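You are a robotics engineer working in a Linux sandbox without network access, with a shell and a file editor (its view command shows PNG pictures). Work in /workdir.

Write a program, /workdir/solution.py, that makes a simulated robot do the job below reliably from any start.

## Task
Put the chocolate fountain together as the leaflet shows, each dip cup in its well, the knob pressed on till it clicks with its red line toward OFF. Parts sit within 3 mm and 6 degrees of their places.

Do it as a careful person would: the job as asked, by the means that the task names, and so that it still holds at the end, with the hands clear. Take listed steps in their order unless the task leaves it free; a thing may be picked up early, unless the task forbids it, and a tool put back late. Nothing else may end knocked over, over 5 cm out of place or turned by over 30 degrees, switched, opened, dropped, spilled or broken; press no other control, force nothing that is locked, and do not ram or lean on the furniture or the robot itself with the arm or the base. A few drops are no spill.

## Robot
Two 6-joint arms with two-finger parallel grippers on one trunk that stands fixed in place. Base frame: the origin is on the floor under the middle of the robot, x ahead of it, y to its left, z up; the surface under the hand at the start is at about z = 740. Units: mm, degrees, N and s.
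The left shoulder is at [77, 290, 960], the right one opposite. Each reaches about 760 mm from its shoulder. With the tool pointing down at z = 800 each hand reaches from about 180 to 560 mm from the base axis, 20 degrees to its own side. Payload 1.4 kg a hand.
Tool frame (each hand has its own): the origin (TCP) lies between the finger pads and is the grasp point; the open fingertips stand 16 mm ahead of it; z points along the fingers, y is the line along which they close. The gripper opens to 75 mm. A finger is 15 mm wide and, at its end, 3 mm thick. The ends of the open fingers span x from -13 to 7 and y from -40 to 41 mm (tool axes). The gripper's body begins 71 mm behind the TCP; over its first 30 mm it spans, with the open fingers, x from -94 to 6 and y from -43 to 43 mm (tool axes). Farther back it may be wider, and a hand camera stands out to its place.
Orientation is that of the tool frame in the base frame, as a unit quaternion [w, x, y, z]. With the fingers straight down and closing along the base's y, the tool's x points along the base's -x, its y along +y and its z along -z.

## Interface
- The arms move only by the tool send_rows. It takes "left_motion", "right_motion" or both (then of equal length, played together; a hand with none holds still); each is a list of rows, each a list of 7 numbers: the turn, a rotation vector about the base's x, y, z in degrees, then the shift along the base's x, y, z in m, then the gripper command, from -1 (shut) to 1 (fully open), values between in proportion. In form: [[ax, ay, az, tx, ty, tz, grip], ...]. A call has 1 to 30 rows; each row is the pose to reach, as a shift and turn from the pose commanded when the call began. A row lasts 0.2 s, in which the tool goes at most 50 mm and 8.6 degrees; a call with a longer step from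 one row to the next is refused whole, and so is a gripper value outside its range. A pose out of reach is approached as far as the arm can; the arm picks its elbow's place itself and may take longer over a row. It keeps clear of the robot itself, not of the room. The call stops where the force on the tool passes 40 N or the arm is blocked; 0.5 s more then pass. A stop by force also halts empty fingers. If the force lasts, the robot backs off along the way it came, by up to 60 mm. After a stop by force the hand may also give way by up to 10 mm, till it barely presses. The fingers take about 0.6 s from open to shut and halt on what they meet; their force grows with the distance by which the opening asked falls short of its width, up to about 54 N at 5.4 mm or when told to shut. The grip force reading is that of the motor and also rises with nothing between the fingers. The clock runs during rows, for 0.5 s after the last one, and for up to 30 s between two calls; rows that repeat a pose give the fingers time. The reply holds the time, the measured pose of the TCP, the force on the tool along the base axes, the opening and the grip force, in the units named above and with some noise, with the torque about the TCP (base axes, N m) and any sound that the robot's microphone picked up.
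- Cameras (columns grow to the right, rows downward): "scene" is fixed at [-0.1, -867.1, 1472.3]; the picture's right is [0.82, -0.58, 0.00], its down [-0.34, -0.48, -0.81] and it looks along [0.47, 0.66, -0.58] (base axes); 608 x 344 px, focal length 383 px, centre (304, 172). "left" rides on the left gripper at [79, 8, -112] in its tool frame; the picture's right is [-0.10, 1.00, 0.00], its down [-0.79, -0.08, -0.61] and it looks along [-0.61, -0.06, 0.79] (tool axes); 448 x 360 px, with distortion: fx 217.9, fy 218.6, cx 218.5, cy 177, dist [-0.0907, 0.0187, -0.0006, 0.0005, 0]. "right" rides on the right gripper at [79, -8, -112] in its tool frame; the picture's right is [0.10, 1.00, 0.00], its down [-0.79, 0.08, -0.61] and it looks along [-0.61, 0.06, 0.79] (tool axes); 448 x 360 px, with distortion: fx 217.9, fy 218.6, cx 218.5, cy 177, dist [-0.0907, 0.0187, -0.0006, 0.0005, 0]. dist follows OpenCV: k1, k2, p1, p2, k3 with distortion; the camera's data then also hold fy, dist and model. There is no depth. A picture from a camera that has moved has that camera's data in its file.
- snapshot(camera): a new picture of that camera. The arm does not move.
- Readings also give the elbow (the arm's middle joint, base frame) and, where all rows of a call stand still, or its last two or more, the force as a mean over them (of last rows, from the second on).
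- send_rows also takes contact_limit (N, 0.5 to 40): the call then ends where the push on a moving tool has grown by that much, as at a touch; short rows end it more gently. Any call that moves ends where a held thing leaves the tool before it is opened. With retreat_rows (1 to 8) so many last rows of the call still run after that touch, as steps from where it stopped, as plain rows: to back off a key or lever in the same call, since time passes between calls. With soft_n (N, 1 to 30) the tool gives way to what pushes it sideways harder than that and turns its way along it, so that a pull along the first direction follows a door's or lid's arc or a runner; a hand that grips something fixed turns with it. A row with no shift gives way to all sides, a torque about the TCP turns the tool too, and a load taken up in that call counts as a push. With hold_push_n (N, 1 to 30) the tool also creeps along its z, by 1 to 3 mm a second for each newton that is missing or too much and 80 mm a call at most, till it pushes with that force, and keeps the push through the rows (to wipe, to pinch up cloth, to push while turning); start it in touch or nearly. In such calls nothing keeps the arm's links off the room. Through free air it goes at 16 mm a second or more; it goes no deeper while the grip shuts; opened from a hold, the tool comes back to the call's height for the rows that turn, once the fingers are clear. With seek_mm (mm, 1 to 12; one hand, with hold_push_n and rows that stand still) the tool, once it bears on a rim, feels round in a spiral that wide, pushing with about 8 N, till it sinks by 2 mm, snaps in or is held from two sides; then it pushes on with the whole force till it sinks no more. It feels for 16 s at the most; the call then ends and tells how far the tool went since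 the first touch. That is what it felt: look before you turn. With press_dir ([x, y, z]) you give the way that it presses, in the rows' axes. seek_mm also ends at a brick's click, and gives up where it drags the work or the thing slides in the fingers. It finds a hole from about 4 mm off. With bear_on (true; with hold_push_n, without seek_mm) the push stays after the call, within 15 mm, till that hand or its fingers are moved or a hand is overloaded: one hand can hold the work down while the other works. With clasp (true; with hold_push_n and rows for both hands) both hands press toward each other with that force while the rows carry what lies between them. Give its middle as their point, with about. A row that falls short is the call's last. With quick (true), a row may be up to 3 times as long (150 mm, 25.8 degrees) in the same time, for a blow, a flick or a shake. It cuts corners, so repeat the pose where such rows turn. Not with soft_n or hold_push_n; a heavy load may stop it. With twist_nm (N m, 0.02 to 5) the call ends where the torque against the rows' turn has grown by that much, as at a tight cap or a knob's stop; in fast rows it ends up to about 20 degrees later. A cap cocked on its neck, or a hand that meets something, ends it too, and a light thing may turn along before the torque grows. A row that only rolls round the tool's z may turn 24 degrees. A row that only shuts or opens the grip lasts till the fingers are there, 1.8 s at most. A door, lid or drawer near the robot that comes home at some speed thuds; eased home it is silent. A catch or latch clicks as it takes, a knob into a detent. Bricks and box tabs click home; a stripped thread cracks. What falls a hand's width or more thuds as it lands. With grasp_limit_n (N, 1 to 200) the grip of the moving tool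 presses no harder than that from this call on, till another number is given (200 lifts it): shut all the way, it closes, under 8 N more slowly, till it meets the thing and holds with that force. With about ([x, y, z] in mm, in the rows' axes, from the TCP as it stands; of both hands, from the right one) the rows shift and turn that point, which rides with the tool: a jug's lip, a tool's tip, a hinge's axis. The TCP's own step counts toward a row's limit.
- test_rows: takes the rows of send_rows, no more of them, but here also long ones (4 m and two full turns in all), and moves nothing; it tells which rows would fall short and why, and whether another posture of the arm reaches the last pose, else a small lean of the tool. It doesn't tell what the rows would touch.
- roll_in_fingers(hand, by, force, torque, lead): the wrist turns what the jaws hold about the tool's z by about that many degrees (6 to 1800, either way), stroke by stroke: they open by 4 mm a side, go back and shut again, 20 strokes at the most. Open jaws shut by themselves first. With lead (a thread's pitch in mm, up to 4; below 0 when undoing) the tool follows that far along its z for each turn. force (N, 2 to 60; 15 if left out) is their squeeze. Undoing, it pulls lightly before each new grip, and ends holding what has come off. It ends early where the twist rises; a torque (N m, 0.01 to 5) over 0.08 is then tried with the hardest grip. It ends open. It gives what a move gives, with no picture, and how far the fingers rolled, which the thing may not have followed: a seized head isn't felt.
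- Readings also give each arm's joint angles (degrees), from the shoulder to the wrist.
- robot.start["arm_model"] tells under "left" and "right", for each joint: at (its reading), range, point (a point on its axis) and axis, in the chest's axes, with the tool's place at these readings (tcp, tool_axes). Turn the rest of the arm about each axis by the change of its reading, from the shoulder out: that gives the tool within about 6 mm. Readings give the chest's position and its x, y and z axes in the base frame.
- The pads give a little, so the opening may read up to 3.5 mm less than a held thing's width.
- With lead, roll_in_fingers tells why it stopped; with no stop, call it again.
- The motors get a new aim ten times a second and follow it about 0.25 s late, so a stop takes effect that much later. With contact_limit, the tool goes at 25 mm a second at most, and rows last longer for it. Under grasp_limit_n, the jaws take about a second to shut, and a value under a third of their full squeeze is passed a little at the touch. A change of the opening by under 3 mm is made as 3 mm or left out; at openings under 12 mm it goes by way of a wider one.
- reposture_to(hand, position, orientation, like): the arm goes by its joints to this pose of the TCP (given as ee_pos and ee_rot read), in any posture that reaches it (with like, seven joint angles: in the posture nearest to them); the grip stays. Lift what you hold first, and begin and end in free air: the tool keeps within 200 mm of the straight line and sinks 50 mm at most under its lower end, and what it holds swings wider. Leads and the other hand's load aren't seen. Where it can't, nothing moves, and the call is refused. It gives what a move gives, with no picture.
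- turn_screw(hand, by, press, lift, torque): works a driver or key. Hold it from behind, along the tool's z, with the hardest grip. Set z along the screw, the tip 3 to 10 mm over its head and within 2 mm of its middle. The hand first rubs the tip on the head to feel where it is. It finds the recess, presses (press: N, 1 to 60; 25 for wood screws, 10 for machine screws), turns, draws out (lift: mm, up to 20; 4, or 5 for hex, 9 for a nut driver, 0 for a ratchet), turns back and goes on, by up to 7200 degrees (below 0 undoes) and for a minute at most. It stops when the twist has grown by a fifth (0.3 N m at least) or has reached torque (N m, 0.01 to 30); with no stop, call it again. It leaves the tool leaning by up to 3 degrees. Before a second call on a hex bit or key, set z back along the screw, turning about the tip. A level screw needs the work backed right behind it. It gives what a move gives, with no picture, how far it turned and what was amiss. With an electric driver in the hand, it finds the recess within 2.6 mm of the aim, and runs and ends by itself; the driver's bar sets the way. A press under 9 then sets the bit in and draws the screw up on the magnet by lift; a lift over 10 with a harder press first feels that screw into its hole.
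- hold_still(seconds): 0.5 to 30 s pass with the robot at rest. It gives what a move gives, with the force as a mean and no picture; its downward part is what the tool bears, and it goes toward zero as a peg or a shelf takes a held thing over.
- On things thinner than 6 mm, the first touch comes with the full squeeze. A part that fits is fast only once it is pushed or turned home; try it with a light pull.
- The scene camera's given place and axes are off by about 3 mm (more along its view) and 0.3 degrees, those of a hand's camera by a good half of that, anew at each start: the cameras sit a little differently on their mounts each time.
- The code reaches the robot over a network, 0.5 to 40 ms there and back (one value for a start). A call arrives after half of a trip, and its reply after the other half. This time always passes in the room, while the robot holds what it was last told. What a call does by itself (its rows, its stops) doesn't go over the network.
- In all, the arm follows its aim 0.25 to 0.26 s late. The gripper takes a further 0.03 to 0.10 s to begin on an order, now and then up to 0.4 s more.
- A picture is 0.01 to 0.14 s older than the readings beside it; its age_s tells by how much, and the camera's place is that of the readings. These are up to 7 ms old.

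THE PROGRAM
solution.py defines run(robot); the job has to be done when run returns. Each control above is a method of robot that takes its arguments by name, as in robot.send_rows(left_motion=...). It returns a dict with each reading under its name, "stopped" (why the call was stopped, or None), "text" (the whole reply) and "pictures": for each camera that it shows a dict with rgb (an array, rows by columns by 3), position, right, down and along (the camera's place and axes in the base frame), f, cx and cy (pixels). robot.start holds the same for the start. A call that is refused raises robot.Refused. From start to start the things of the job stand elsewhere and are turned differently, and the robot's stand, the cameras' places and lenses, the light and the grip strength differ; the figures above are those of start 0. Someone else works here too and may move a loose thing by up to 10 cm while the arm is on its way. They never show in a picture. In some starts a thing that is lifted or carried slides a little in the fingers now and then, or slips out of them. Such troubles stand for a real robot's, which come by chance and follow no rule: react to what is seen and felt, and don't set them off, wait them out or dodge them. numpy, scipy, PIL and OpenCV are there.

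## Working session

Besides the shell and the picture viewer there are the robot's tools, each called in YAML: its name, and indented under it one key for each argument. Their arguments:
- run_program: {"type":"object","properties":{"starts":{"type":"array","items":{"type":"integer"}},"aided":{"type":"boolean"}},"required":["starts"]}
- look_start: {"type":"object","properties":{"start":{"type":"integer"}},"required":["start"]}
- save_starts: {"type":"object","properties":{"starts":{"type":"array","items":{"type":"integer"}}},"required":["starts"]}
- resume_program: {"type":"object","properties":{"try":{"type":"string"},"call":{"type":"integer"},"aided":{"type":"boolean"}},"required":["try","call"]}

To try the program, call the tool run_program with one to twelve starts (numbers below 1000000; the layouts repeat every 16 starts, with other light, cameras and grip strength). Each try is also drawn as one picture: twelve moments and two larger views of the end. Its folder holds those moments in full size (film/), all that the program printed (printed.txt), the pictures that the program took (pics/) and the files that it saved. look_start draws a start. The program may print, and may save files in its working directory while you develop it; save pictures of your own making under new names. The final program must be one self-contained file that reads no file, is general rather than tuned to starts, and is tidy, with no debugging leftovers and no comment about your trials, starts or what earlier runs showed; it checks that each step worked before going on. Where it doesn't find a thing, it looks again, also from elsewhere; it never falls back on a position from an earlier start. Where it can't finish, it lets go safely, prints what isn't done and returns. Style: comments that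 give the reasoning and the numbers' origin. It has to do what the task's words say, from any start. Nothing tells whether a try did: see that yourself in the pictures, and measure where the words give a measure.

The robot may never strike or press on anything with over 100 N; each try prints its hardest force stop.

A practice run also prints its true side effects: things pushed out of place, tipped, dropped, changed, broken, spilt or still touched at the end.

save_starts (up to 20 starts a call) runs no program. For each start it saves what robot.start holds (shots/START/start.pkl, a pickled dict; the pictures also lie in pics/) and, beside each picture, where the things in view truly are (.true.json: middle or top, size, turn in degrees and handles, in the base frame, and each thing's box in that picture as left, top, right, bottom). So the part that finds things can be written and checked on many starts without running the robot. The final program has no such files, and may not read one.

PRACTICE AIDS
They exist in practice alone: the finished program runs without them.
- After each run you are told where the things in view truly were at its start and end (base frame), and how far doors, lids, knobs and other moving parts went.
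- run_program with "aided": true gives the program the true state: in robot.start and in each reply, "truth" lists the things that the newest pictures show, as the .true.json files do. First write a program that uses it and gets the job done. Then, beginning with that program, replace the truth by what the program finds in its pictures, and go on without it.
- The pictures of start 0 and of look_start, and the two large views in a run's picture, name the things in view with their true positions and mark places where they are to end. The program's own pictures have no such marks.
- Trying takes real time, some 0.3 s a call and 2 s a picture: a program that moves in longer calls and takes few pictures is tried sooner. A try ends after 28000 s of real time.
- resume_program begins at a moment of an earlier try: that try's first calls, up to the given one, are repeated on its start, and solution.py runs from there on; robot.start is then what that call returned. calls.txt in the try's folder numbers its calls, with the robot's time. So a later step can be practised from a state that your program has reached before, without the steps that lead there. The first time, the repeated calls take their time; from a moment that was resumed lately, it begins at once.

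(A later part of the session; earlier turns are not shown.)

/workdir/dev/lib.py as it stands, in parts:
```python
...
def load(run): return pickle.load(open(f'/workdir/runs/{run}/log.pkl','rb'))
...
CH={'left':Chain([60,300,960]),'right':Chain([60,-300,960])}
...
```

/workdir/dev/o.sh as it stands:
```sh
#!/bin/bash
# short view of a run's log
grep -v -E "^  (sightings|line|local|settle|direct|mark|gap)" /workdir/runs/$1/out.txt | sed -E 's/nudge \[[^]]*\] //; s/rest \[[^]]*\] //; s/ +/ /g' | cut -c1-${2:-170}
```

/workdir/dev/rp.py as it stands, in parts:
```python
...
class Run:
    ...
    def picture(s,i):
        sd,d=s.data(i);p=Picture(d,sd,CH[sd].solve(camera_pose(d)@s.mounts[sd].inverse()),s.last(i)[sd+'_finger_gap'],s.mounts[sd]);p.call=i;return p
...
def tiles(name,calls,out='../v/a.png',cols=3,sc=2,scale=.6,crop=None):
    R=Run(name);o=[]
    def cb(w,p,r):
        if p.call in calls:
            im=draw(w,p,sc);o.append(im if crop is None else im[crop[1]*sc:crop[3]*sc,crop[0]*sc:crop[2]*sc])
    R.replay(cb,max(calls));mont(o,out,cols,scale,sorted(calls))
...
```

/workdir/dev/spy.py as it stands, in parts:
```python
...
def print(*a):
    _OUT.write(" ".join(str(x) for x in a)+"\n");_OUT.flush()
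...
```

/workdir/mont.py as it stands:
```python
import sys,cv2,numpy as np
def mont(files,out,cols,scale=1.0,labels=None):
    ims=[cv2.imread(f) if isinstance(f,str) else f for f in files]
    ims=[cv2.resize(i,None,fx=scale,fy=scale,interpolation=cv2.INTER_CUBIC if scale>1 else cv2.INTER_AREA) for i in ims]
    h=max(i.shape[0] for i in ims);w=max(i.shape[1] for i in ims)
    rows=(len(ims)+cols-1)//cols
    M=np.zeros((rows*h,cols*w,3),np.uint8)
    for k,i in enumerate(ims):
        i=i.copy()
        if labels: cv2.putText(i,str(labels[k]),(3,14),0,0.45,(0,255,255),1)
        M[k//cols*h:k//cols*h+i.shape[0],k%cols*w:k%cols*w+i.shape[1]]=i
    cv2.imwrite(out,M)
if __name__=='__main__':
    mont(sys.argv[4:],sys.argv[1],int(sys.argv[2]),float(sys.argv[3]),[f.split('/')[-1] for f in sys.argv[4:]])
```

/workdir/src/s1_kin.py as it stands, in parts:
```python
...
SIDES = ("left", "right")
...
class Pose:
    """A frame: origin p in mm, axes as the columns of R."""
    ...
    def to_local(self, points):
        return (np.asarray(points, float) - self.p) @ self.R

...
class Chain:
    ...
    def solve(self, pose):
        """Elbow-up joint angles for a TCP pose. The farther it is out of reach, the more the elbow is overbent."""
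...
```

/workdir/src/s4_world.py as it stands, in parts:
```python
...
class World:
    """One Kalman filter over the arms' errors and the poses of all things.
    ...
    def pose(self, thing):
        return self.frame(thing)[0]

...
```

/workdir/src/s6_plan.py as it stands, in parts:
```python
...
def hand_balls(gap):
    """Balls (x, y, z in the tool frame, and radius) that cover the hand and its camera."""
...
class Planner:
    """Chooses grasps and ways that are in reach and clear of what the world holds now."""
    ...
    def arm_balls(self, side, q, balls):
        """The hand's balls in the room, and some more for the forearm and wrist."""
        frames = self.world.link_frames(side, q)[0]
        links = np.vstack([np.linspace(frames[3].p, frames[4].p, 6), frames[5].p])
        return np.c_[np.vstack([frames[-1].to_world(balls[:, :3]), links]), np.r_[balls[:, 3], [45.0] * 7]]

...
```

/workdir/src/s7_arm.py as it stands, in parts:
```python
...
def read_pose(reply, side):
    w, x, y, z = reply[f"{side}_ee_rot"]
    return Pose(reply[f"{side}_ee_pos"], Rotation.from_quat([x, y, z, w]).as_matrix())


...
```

```bash
cd /workdir; dev/o.sh 022_start6 150 | sed -n '/^knob/,$p' | grep -v -E "^ (#|REFIT)" | sed -E 's/hand out of reach, approached as far as the arm can//' | head -70
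```

```text
knob 1.38
large 1.37
short 1.34
short 1.27
crown 1.2
yellow 1.13
pink c 1.02
teal c 0.98
purple 0.84
basin 0.81
small 0.75
long s 0.71
base 0.75
steel [10. 72.]
holder 0.57
leaflet 0.53
knob 1.44
medium 1.42
short 1.38
large 1.34
short 1.34
yellow 1.17
crown 1.11
pink c 1.04
teal c 0.99
small 0.89
basin 0.81
purple 0.74
long s 0.62
knob 18.4
 plan 59.9 right [ 41.5 29.5 367.6] None
 UNABLE it is not where or as it was planned for
knob 35.1
 plan 66.5 left [ 42.1 255.6 -10.9] None
 watch 17 [ 639.3 -109.1 876.5] [ 0.4 0.7 -0.5] [ 1.4 -0.2 -0.1]
 dip [0. 0.] [ 0. -0.2 15.5] [ 4.6 -2.8 12.9] [1.4, -1.7, 1.8]
 dip [-0.3 0.2] [ 1. -0.7 14.1] [ 4.5 -3.3 13. ] [2.5, -2.4, 2.7]
 dip [ 0. -0.5] [-0.3 -0.6 14.2] [ 3.6 -2. 12.7] [1.3, -0.9, 1.8]
 dip [0.4 0.5] [ 1. -1.8 13.7] [ 5.2 -2.2 12.6] [2.6, -1.5, 3.3]
 dip [-0.7 -0.1] [ 0.7 -0.2 13.7] [ 3. -2.2 12.5] [-3.4, 2.0, 2.0]
 dip [ 0.7 -0.4] [ 0.4 -0.3 15.5] [ 4.8 -3.3 11.4] [3.0, -1.6, 2.4]
 dip [-0.2 0.8] [ 0.3 -0.1 15.5] [ 1.6 -0.2 11.7] [0.4, 0.2, 1.2]
 dip [-0.4 -0.8] [-1.1 -1.2 12.5] [ 1.7 -1.7 10.7] [-3.0, 2.5, 0.7]
 dip [0.9 0.3] [ 0.3 0.7 12.2] [ 3.4 -2.3 10.3] [-12.4, 7.4, 2.0]
 dip [-1. 0.4] [-1.9 1.8 13.5] [ 2.5 -1.5 11.9] [13.7, -8.2, 0.0]
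 dip [ 0.5 -1. ] [ 1. -1.4 16.7] [ 4. -2.8 8.4] [-0.8, 0.2, 1.7]
 dip [0.3 1.1] [-0.2 1.6 9.3] [ 3.3 -0.7 9.6] [13.9, -7.6, 0.0]
 dip [-1.1 -0.6] [-1.5 -0.3 9.6] [ 1.4 -2. 8.6] [0.6, 0.2, 0.0]
 dip [ 1.2 -0.3] [ 1.3 0.1 16.3] [ 3.5 -1.5 9.2] [1.3, -2.0, 0.8]
 dip [-0.8 1.1] [-1.1 0.7 16.2] [ 1. -0.2 9.1] [2.1, -1.5, 0.4]
 dip [-0.2 -1.3] [-0.2 -1. 14.8] [-0.1 -3.2 8.2] [-0.5, 0.2, 1.1]
 dip [1.1 0.9] [-0.2 0.1 12.5] [ 2.9 -0.6 8.3] [-0.4, 0.5, 0.5]
 dip [-1.4 0.1] [-2.3 0.6 14.8] [ 0.1 -2.2 7.8] [3.2, -2.4, 1.7]
 down -2 [ 3.4 -2.7 6. ] [-12.7, 7.3, 1.9]
 dip [-1. -1.2] [-0.5 -1. 14.4] [ 0.4 -1.9 8.2] [-3.0, 3.0, 1.0]
 dip [1.6 0.2] [ 1.5 -0.1 14.6] [ 3. -0.8 7.9] [-6.6, 2.8, 2.9]
 down -2 [ 3.3 -2.8 9.2] [0.6, -0.4, 3.7]
 dip [-1.7 -0.5] [-1.5 -0.1 13.2] [-0.7 -1.6 9.1] [1.0, 0.5, 0.9]
 dip [ 1.6 -0.8] [ 2.1 -0.3 15.8] [ 3.6 -1.9 8.7] [-10.8, 6.8, 2.0]
 dip [-0.7 1.7] [-2. 2.7 14.2] [1.5 0.3 8.9] [-2.4, 0.6, 1.0]
 dip [-0.6 -1.7] [-0.2 -2.7 15.3] [ 0.7 -2.5 9.1] [-3.8, 2.2, 1.4]
 dip [1.7 0.9] [ 2.2 -0.3 13.5] [ 4. -0.6 9.1] [-0.2, -1.1, 2.2]
 dip [-1.9 0.5] [-1.9 0.9 13.6] [-0.8 -0.5 7.9] [-1.1, -0.1, -0.1]
 down -2 [ 3.5 -1.3 4. ] [7.0, -4.5, -0.7]
 press 8 [ 0.7 -0. 0.2] [-7.0, 4.6, 6.7]
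 press 14 [-1.4 0.6 -2.4] [1.6, -1.0, 12.2]
 press 20 [-5.2 0.1 -6.2] [6.8, -3.7, 17.5]
 press 26 [ -9.2 2.7 -12.8] [3.2, -0.9, 23.1]
 [131] {'stops so far': 1}
STOP stopped in row 7 (left hand): the arm was blocked (hand on something outside); the commanded pose is now the measured one []
```

```bash
cd /workdir; dev/o.sh 022_start6 170 | sed -n '/^knob 35/,$p' | grep -E "^ (#|REFIT|check|UNABLE|plan|VAC)" | cut -c1-150 | head -44; echo; dev/o.sh 022_start2 | grep -A6 "^knob [0-9][0-9]" | head -8;  grep -h "other arm" runs/022_start[57]/out.txt | cut -c1-200;  grep -h "out of reach.*row" runs/022_start[57]/out.txt | cut -c1-200
```

```text
 plan 66.5 left [ 42.1 255.6 -10.9] None
 #24 l n11 base 0.91 | knob 0.74 seat [246.3 149.8 -26.5] lean 0.0 | err [ 2.7 2.8 -0.3] tilt 0 yaw -95 
 #26 l n9 base 0.90 | knob 0.81 seat [245.9 149.8 -26.5] lean 0.0 | err [ 2.3 2.9 -0.3] tilt 0 yaw -95 [('medium tier', 0.38)]
 REFIT 0.67 [-0.5 0.1 1.9 -0. -1.5 0. ]
 #30 l n9 base 0.32 | knob 0.67 seat [247.9 151.4 -6.1] lean 1.3 | err [ 3.1 5.4 -1.9] tilt 1 yaw -95 [('base', 0.32)]
 REFIT 0.82 [-0.5 0.4 -0.7 -0. 1.5 0. ]
 #32 l n4 base 0.78 | knob 0.78 seat [ 2.2 -1.2 22.3] lean 2.7 | err [-6.2 1.9 -1.5] tilt 2 yaw 0 
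 #35 lr n5 base 0.51 | knob 0.59 seat [ 2.2 -1.3 22.6] lean 2.6 | err [-6.1 1.8 -1.2] tilt 2 yaw 0 
 REFIT 0.54 [-3.2 -0. -2.9 -0. -1.4 0. ]
 #38 lr n4 base 0.40 | knob 0.54 seat [-1.6 -0.6 15.9] lean 1.4 | err [-6.3 2.3 3.1] tilt 0 yaw 0 [('base', 0.4)]
 REFIT 0.53 [ 1.3 0.1 1.3 -0. -1.4 0. ]
 #51 lr n3 base 0.41 | knob -1.00 seat [ 0.7 -0.4 13. ] lean 1.0 | err [-6.1 1.5 0.2] tilt 1 yaw 0 [('base', 0.41)]
 #64 lr n4 base 0.52 | knob 0.80 seat [ 0.1 -0.8 13.4] lean 0.4 | err [-6.9 1.2 -1.4] tilt 1 yaw 1 
 REFIT 0.48 [-0.5 0. -0.2 0. 1.4 -0. ]
 #77 lr n4 base 0.65 | knob 0.49 seat [-0.4 -0.8 10.9] lean 1.6 | err [-8.6 2.2 -1.9] tilt 1 yaw 1 
 #80 lr n4 base 0.72 | knob 0.86 seat [-1.2 -0.4 15.2] lean 0.3 | err [-9.2 2.5 -2.6] tilt 1 yaw 1 
 REFIT 0.4 [ 1.7 0.1 1.3 -0. 1.5 0. ]
 #89 lr n4 base 0.66 | knob 0.39 seat [-3.3 2.8 6. ] lean 0.6 | err [-9.4 1.7 -4.8] tilt 2 yaw 1 
 REFIT 0.67 [-1.1 0.1 -1. 0. 1.4 -0. ]
 #92 lr n4 base 0.72 | knob 0.72 seat [-0.1 -0.3 14.5] lean 1.7 | err [-9.3 1.8 -2.3] tilt 2 yaw 1 
 REFIT 0.39 [-0.4 0. 0.1 0. -0. -0. ]
 #99 lr n4 base 0.71 | knob 0.33 seat [-3.2 2.9 9.2] lean 0.9 | err [-10.2 1.7 -0.6] tilt 4 yaw 1 
 REFIT 0.5 [ 2. 0.1 -1.8 -0. 1.5 0. ]
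 #102 lr n4 base 0.69 | knob 0.36 seat [ 3.9 0.2 14.4] lean 2.0 | err [-7.3 1.2 -0.4] tilt 3 yaw 1 
 REFIT 0.43 [-0.1 -0. 0.9 0. -0. -0. ]
 #105 lr n4 base 0.72 | knob 0.38 seat [-1.5 1.2 15.1] lean 0.1 | err [-7.5 2.1 -0.7] tilt 5 yaw 1 
 REFIT 0.62 [ 1.6 0. 3.3 0. 1.4 -0. ]
 #118 lr n4 base 0.71 | knob 0.62 seat [-1. -0. 8.6] lean 1.9 | err [-10.2 2. -4.2] tilt 5 yaw 1 
 #121 lr n4 base 0.71 | knob 0.69 seat [-0.7 0.2 15.9] lean 0.2 | err [-9.6 2.2 -3.9] tilt 7 yaw 2 
 REFIT 0.39 [ 1.1 0.1 2.5 0. -1.4 -0. ]
 #126 lr n4 base 0.75 | knob 0.44 seat [-3.5 1.4 4. ] lean 2.1 | err [-11.2 1.3 -5.8] tilt 7 yaw 1 
 REFIT 0.0 [0. 0. 0. 0. 0. 0.]
 #133 l n2 base 0.53 | knob -1.00 seat [-1.3 2.2 1.8] lean 2.4 | err [-10. 2. -7.] tilt 23 yaw 3 
 check 0.49 [-0.5 -3.2 12.3] 6.4
 UNABLE it did not stay in its seat
 plan 55.8 right [41.7 6.4 5.9] None
 #139 r n4 base 0.81 | knob 0.34 seat [ 1.4 2.3 11.8] lean 6.1 | err [-15.7 0.7 10. ] tilt 90 yaw -1 
 #142 r n3 base 0.45 | knob -1.00 seat [ 1.4 2.3 11.8] lean 6.1 
 UNABLE the fingers did not close on it
 plan 1000045.8 right [41.2 78. 7. ] None
 UNABLE no grasp is in reach and clear of other things
 plan 1000045.8 right [41.2 78. 7. ] None
 UNABLE no grasp is in reach and clear of other things
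 plan 1000045.8 right [41.2 78. 7. ] None

knob 18.0
 plan 85.9 left [ 45.3 313.7 361.2] None
 #21 l n7 base 0.64 | knob 0.86 seat [217.2 -25.4 -26.5] lean 0.0 | err [ 0.2 -0.4 -0.3] tilt 0 yaw 136 
 UNABLE it is not where or as it was planned for
knob 35.7
 plan 1274.2 left [ 45.5 315.9 605.9] [335. -75. 740.]
 UNABLE no grasp is in reach and clear of other things
knob 35.7
  [35] {'right hand out of reach, approached as far as the arm can': 'row 2 (row 2: the arm would meet the other arm; short by 9.0 mm and 1.0 degrees)'}
  [36] {'right hand out of reach, approached as far as the arm can': 'row 1 (row 1: the arm would meet the other arm; short by 4.0 mm and 0.0 degrees)'}
  [32] {'left hand out of reach, approached as far as the arm can': 'row 16 (row 16: the arm would meet the other arm; short by 29.0 mm and 5.0 degrees)'}
  [35] {'right hand out of reach, approached as far as the arm can': 'row 2 (row 2: the arm would meet the other arm; short by 9.0 mm and 1.0 degrees)'}
  [36] {'right hand out of reach, approached as far as the arm can': 'row 1 (row 1: the arm would meet the other arm; short by 4.0 mm and 0.0 degrees)'}
  [32] {'left hand out of reach, approached as far as the arm can': 'row 16 (row 16: the arm would meet the other arm; short by 29.0 mm and 5.0 degrees)'}
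```

View /workdir/runs/022_start6/film.png

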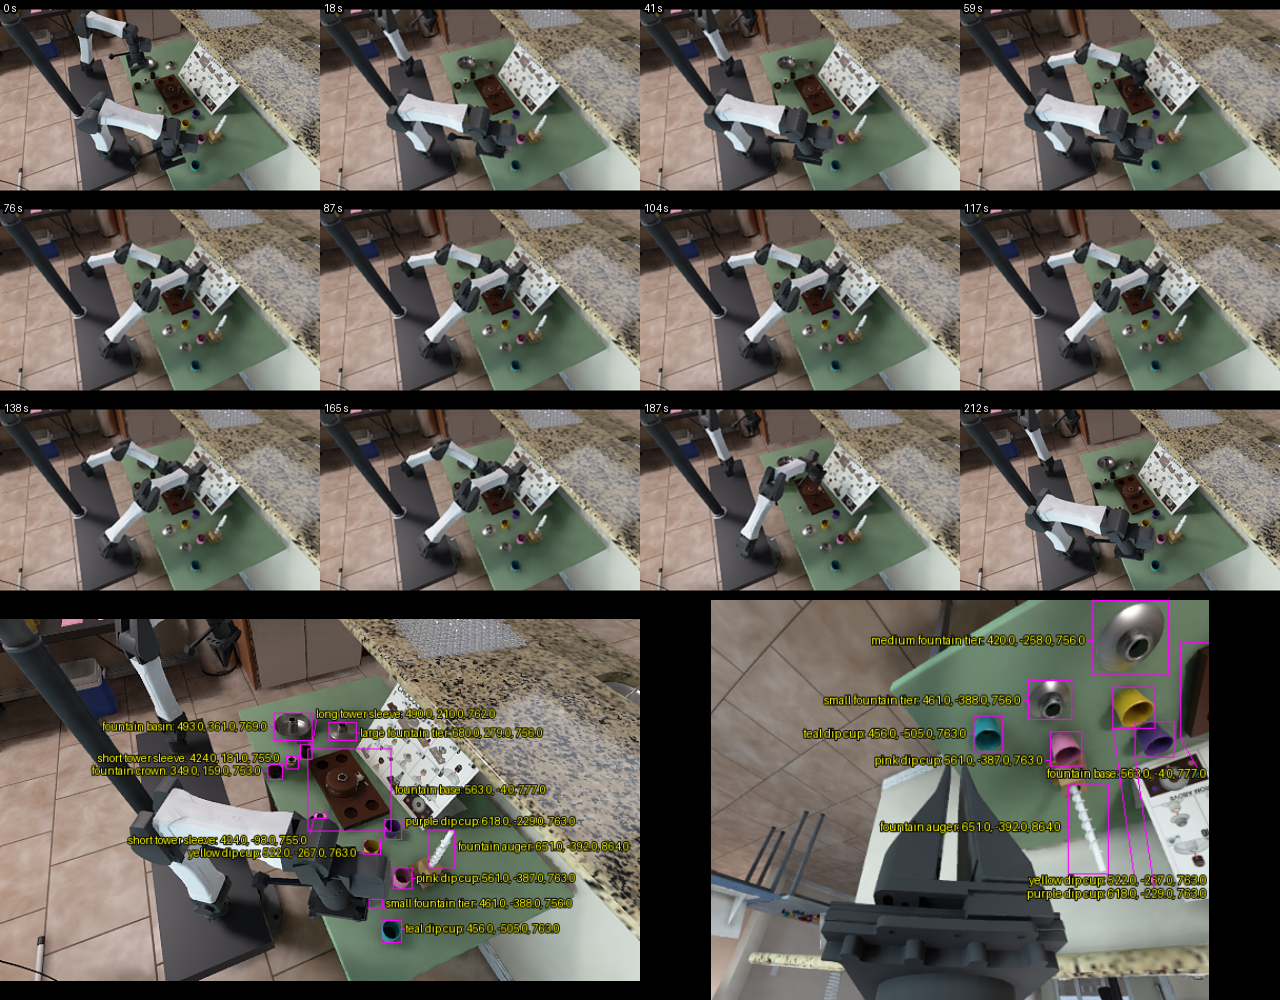

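```bash
cd /workdir/dev; export OMP_NUM_THREADS=1 OPENBLAS_NUM_THREADS=1; python3 -c "
from rp import *
tiles('022_start6',[21,24,30,32,34,35],cols=3,sc=2,scale=.6)
R=Run('022_start6')
for i in (21,24,30,32,34,35):p=R.picture(i);print(i,p.side,p.q)
"
```

```text
21 right [ 22.78  -3.63 149.49  -7.48   4.16  -6.49]
24 left [-42.06  50.    67.99  40.45 -36.68  51.41]
30 left [-46.5   59.11  64.5   32.53 -35.3   47.04]
32 left [-30.08  73.47  31.45  37.76  12.73 -19.09]
34 left [-30.05  73.43  31.44  37.74  12.74 -19.09]
35 right [ 15.95  61.05  39.58  44.08   6.81 -11.87]
```

View /workdir/v/a.png

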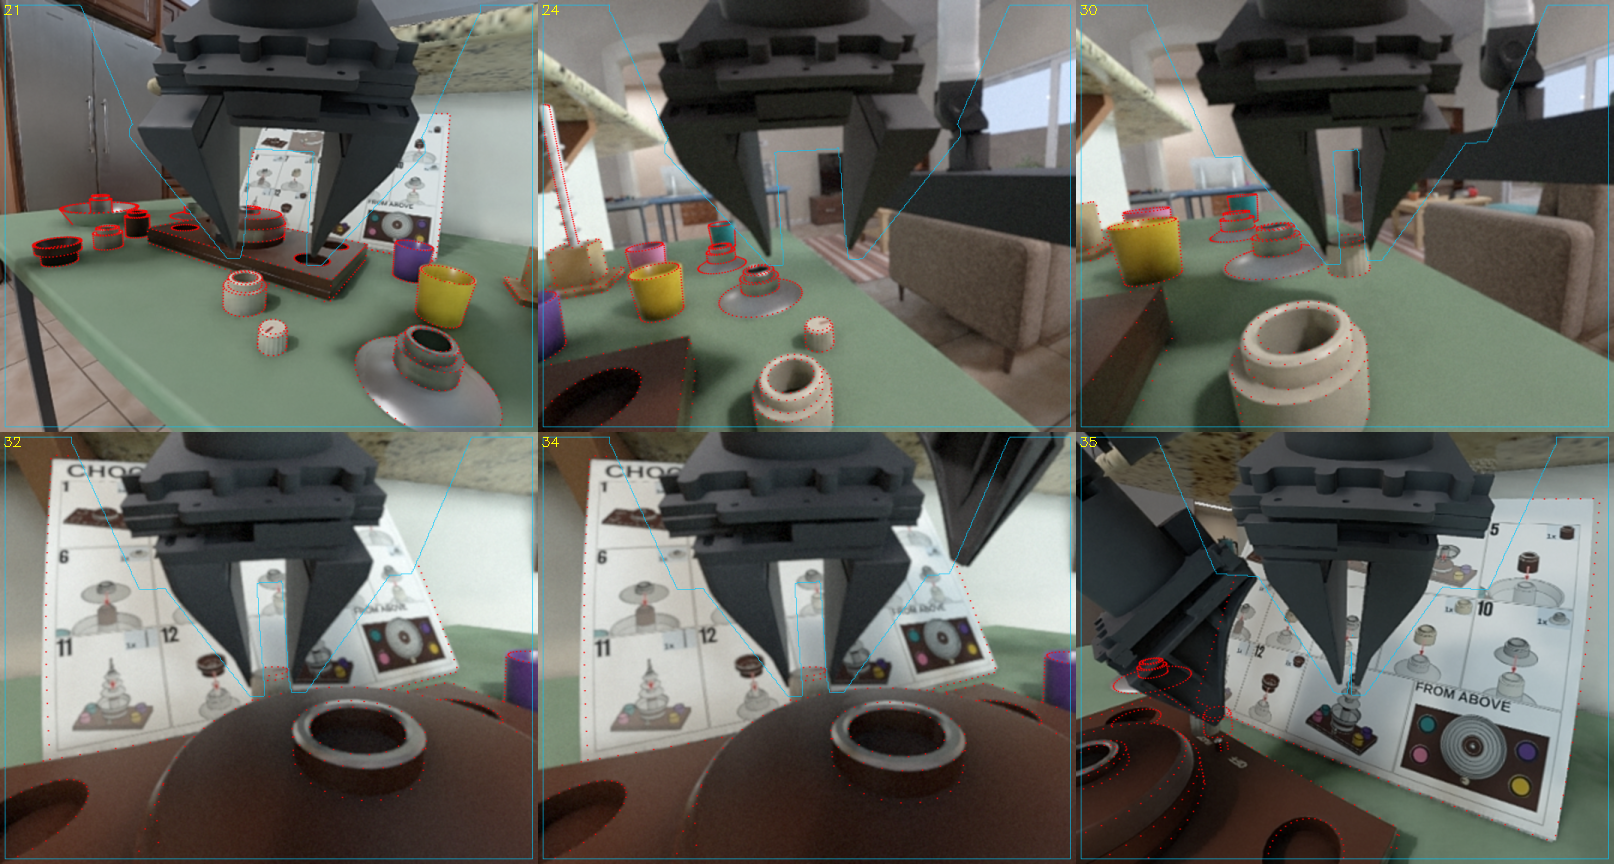

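```bash
cd /workdir/dev; export OMP_NUM_THREADS=1 OPENBLAS_NUM_THREADS=1; cat > q8.py <<'E'
from lib import *
w=World(CH,{s:Pose([0,0,0]) for s in SIDES},[]);pl=Planner(w)
def info(r):
    B={};F={}
    for s in SIDES:
        q=CH[s].solve(read_pose(r,s));B[s]=pl.arm_balls(s,q,hand_balls(round(r[s+'_finger_gap'])));F[s]=CH[s].pose(q)
    D=cdist(B['left'][:,:3],B['right'][:,:3])-B['left'][:,3:]-B['right'][:,3];i,j=np.unravel_index(D.argmin(),D.shape)
    return D.min(),F['left'].to_local(B['left'][i,:3]).round(),F['right'].to_local(B['right'][j,:3]).round()
for run in sorted(glob.glob('/workdir/runs/02[12]*')):
    L=pickle.load(open(run+'/calls.pkl','rb'));best=None
    for i,(n,k,r) in enumerate(L):
        if n!='send_rows':continue
        d=info(r)
        if any('other arm' in str(v) for a,v in r.items() if 'reach' in a):print(run[-10:],i,'STOP %.0f'%d[0],*d[1:])
        elif best is None or d[0]<best[0]:best=d
    print(run[-10:],'closest ok %.0f'%best[0],*best[1:])
E
python3 q8.py
```

```text
021_start4 74 STOP 59 [-62. -31. -75.] [ -44.   -0. -166.]
021_start4 75 STOP 51 [-81. -31. -75.] [ -44.    0. -166.]
021_start4 76 STOP 48 [-81. -31. -75.] [ -44.    0. -166.]
021_start4 closest ok 54 [-81. -31. -75.] [ -44.    0. -166.]
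021_start5 closest ok 41 [-81. -31. -75.] [-81.  31. -92.]
021_start7 closest ok 33 [-43. -31. -75.] [-81.  31. -92.]
022_start2 closest ok 335 [-81. -31. -92.] [ 208.   -0. -221.]
022_start4 36 STOP 58 [-81. -31. -75.] [ -44.    0. -166.]
022_start4 61 STOP 52 [-81. -31. -75.] [ -44.    0. -166.]
022_start4 62 STOP 52 [-81. -31. -75.] [ -44.    0. -166.]
022_start4 65 STOP 49 [-81. -31. -75.] [ -44.   -0. -166.]
022_start4 69 STOP 49 [-81. -31. -75.] [ -44.   -0. -166.]
022_start4 72 STOP 50 [-81. -31. -75.] [ -44.   -0. -166.]
022_start4 76 STOP 51 [-81. -31. -75.] [ -44.   -0. -166.]
022_start4 79 STOP 51 [-81. -31. -75.] [ -44.   -0. -166.]
022_start4 83 STOP 51 [-81. -31. -75.] [ -44.   -0. -166.]
022_start4 86 STOP 52 [-81. -31. -75.] [ -44.    0. -166.]
022_start4 90 STOP 50 [-81. -31. -75.] [ -44.    0. -166.]
022_start4 93 STOP 48 [-81. -31. -75.] [ -44.    0. -166.]
022_start4 97 STOP 50 [-81. -31. -75.] [ -44.    0. -166.]
022_start4 closest ok 48 [-81. -31. -75.] [ -44.   -0. -166.]
022_start5 35 STOP 38 [-74. -26. -51.] [-81.  31. -92.]
022_start5 36 STOP 38 [-74. -26. -51.] [-81.  31. -92.]
022_start5 closest ok 37 [-81. -31. -75.] [-81.  31. -92.]
022_start6 closest ok 45 [-81. -31. -92.] [-62.  31. -75.]
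022_start7 32 STOP 59 [-81. -31. -75.] [ -44.   -0. -166.]
022_start7 closest ok 37 [-81. -31. -75.] [-80.  44. -62.]
022_start8 closest ok 47 [ -44.   -0. -166.] [-81. -31. -75.]
```

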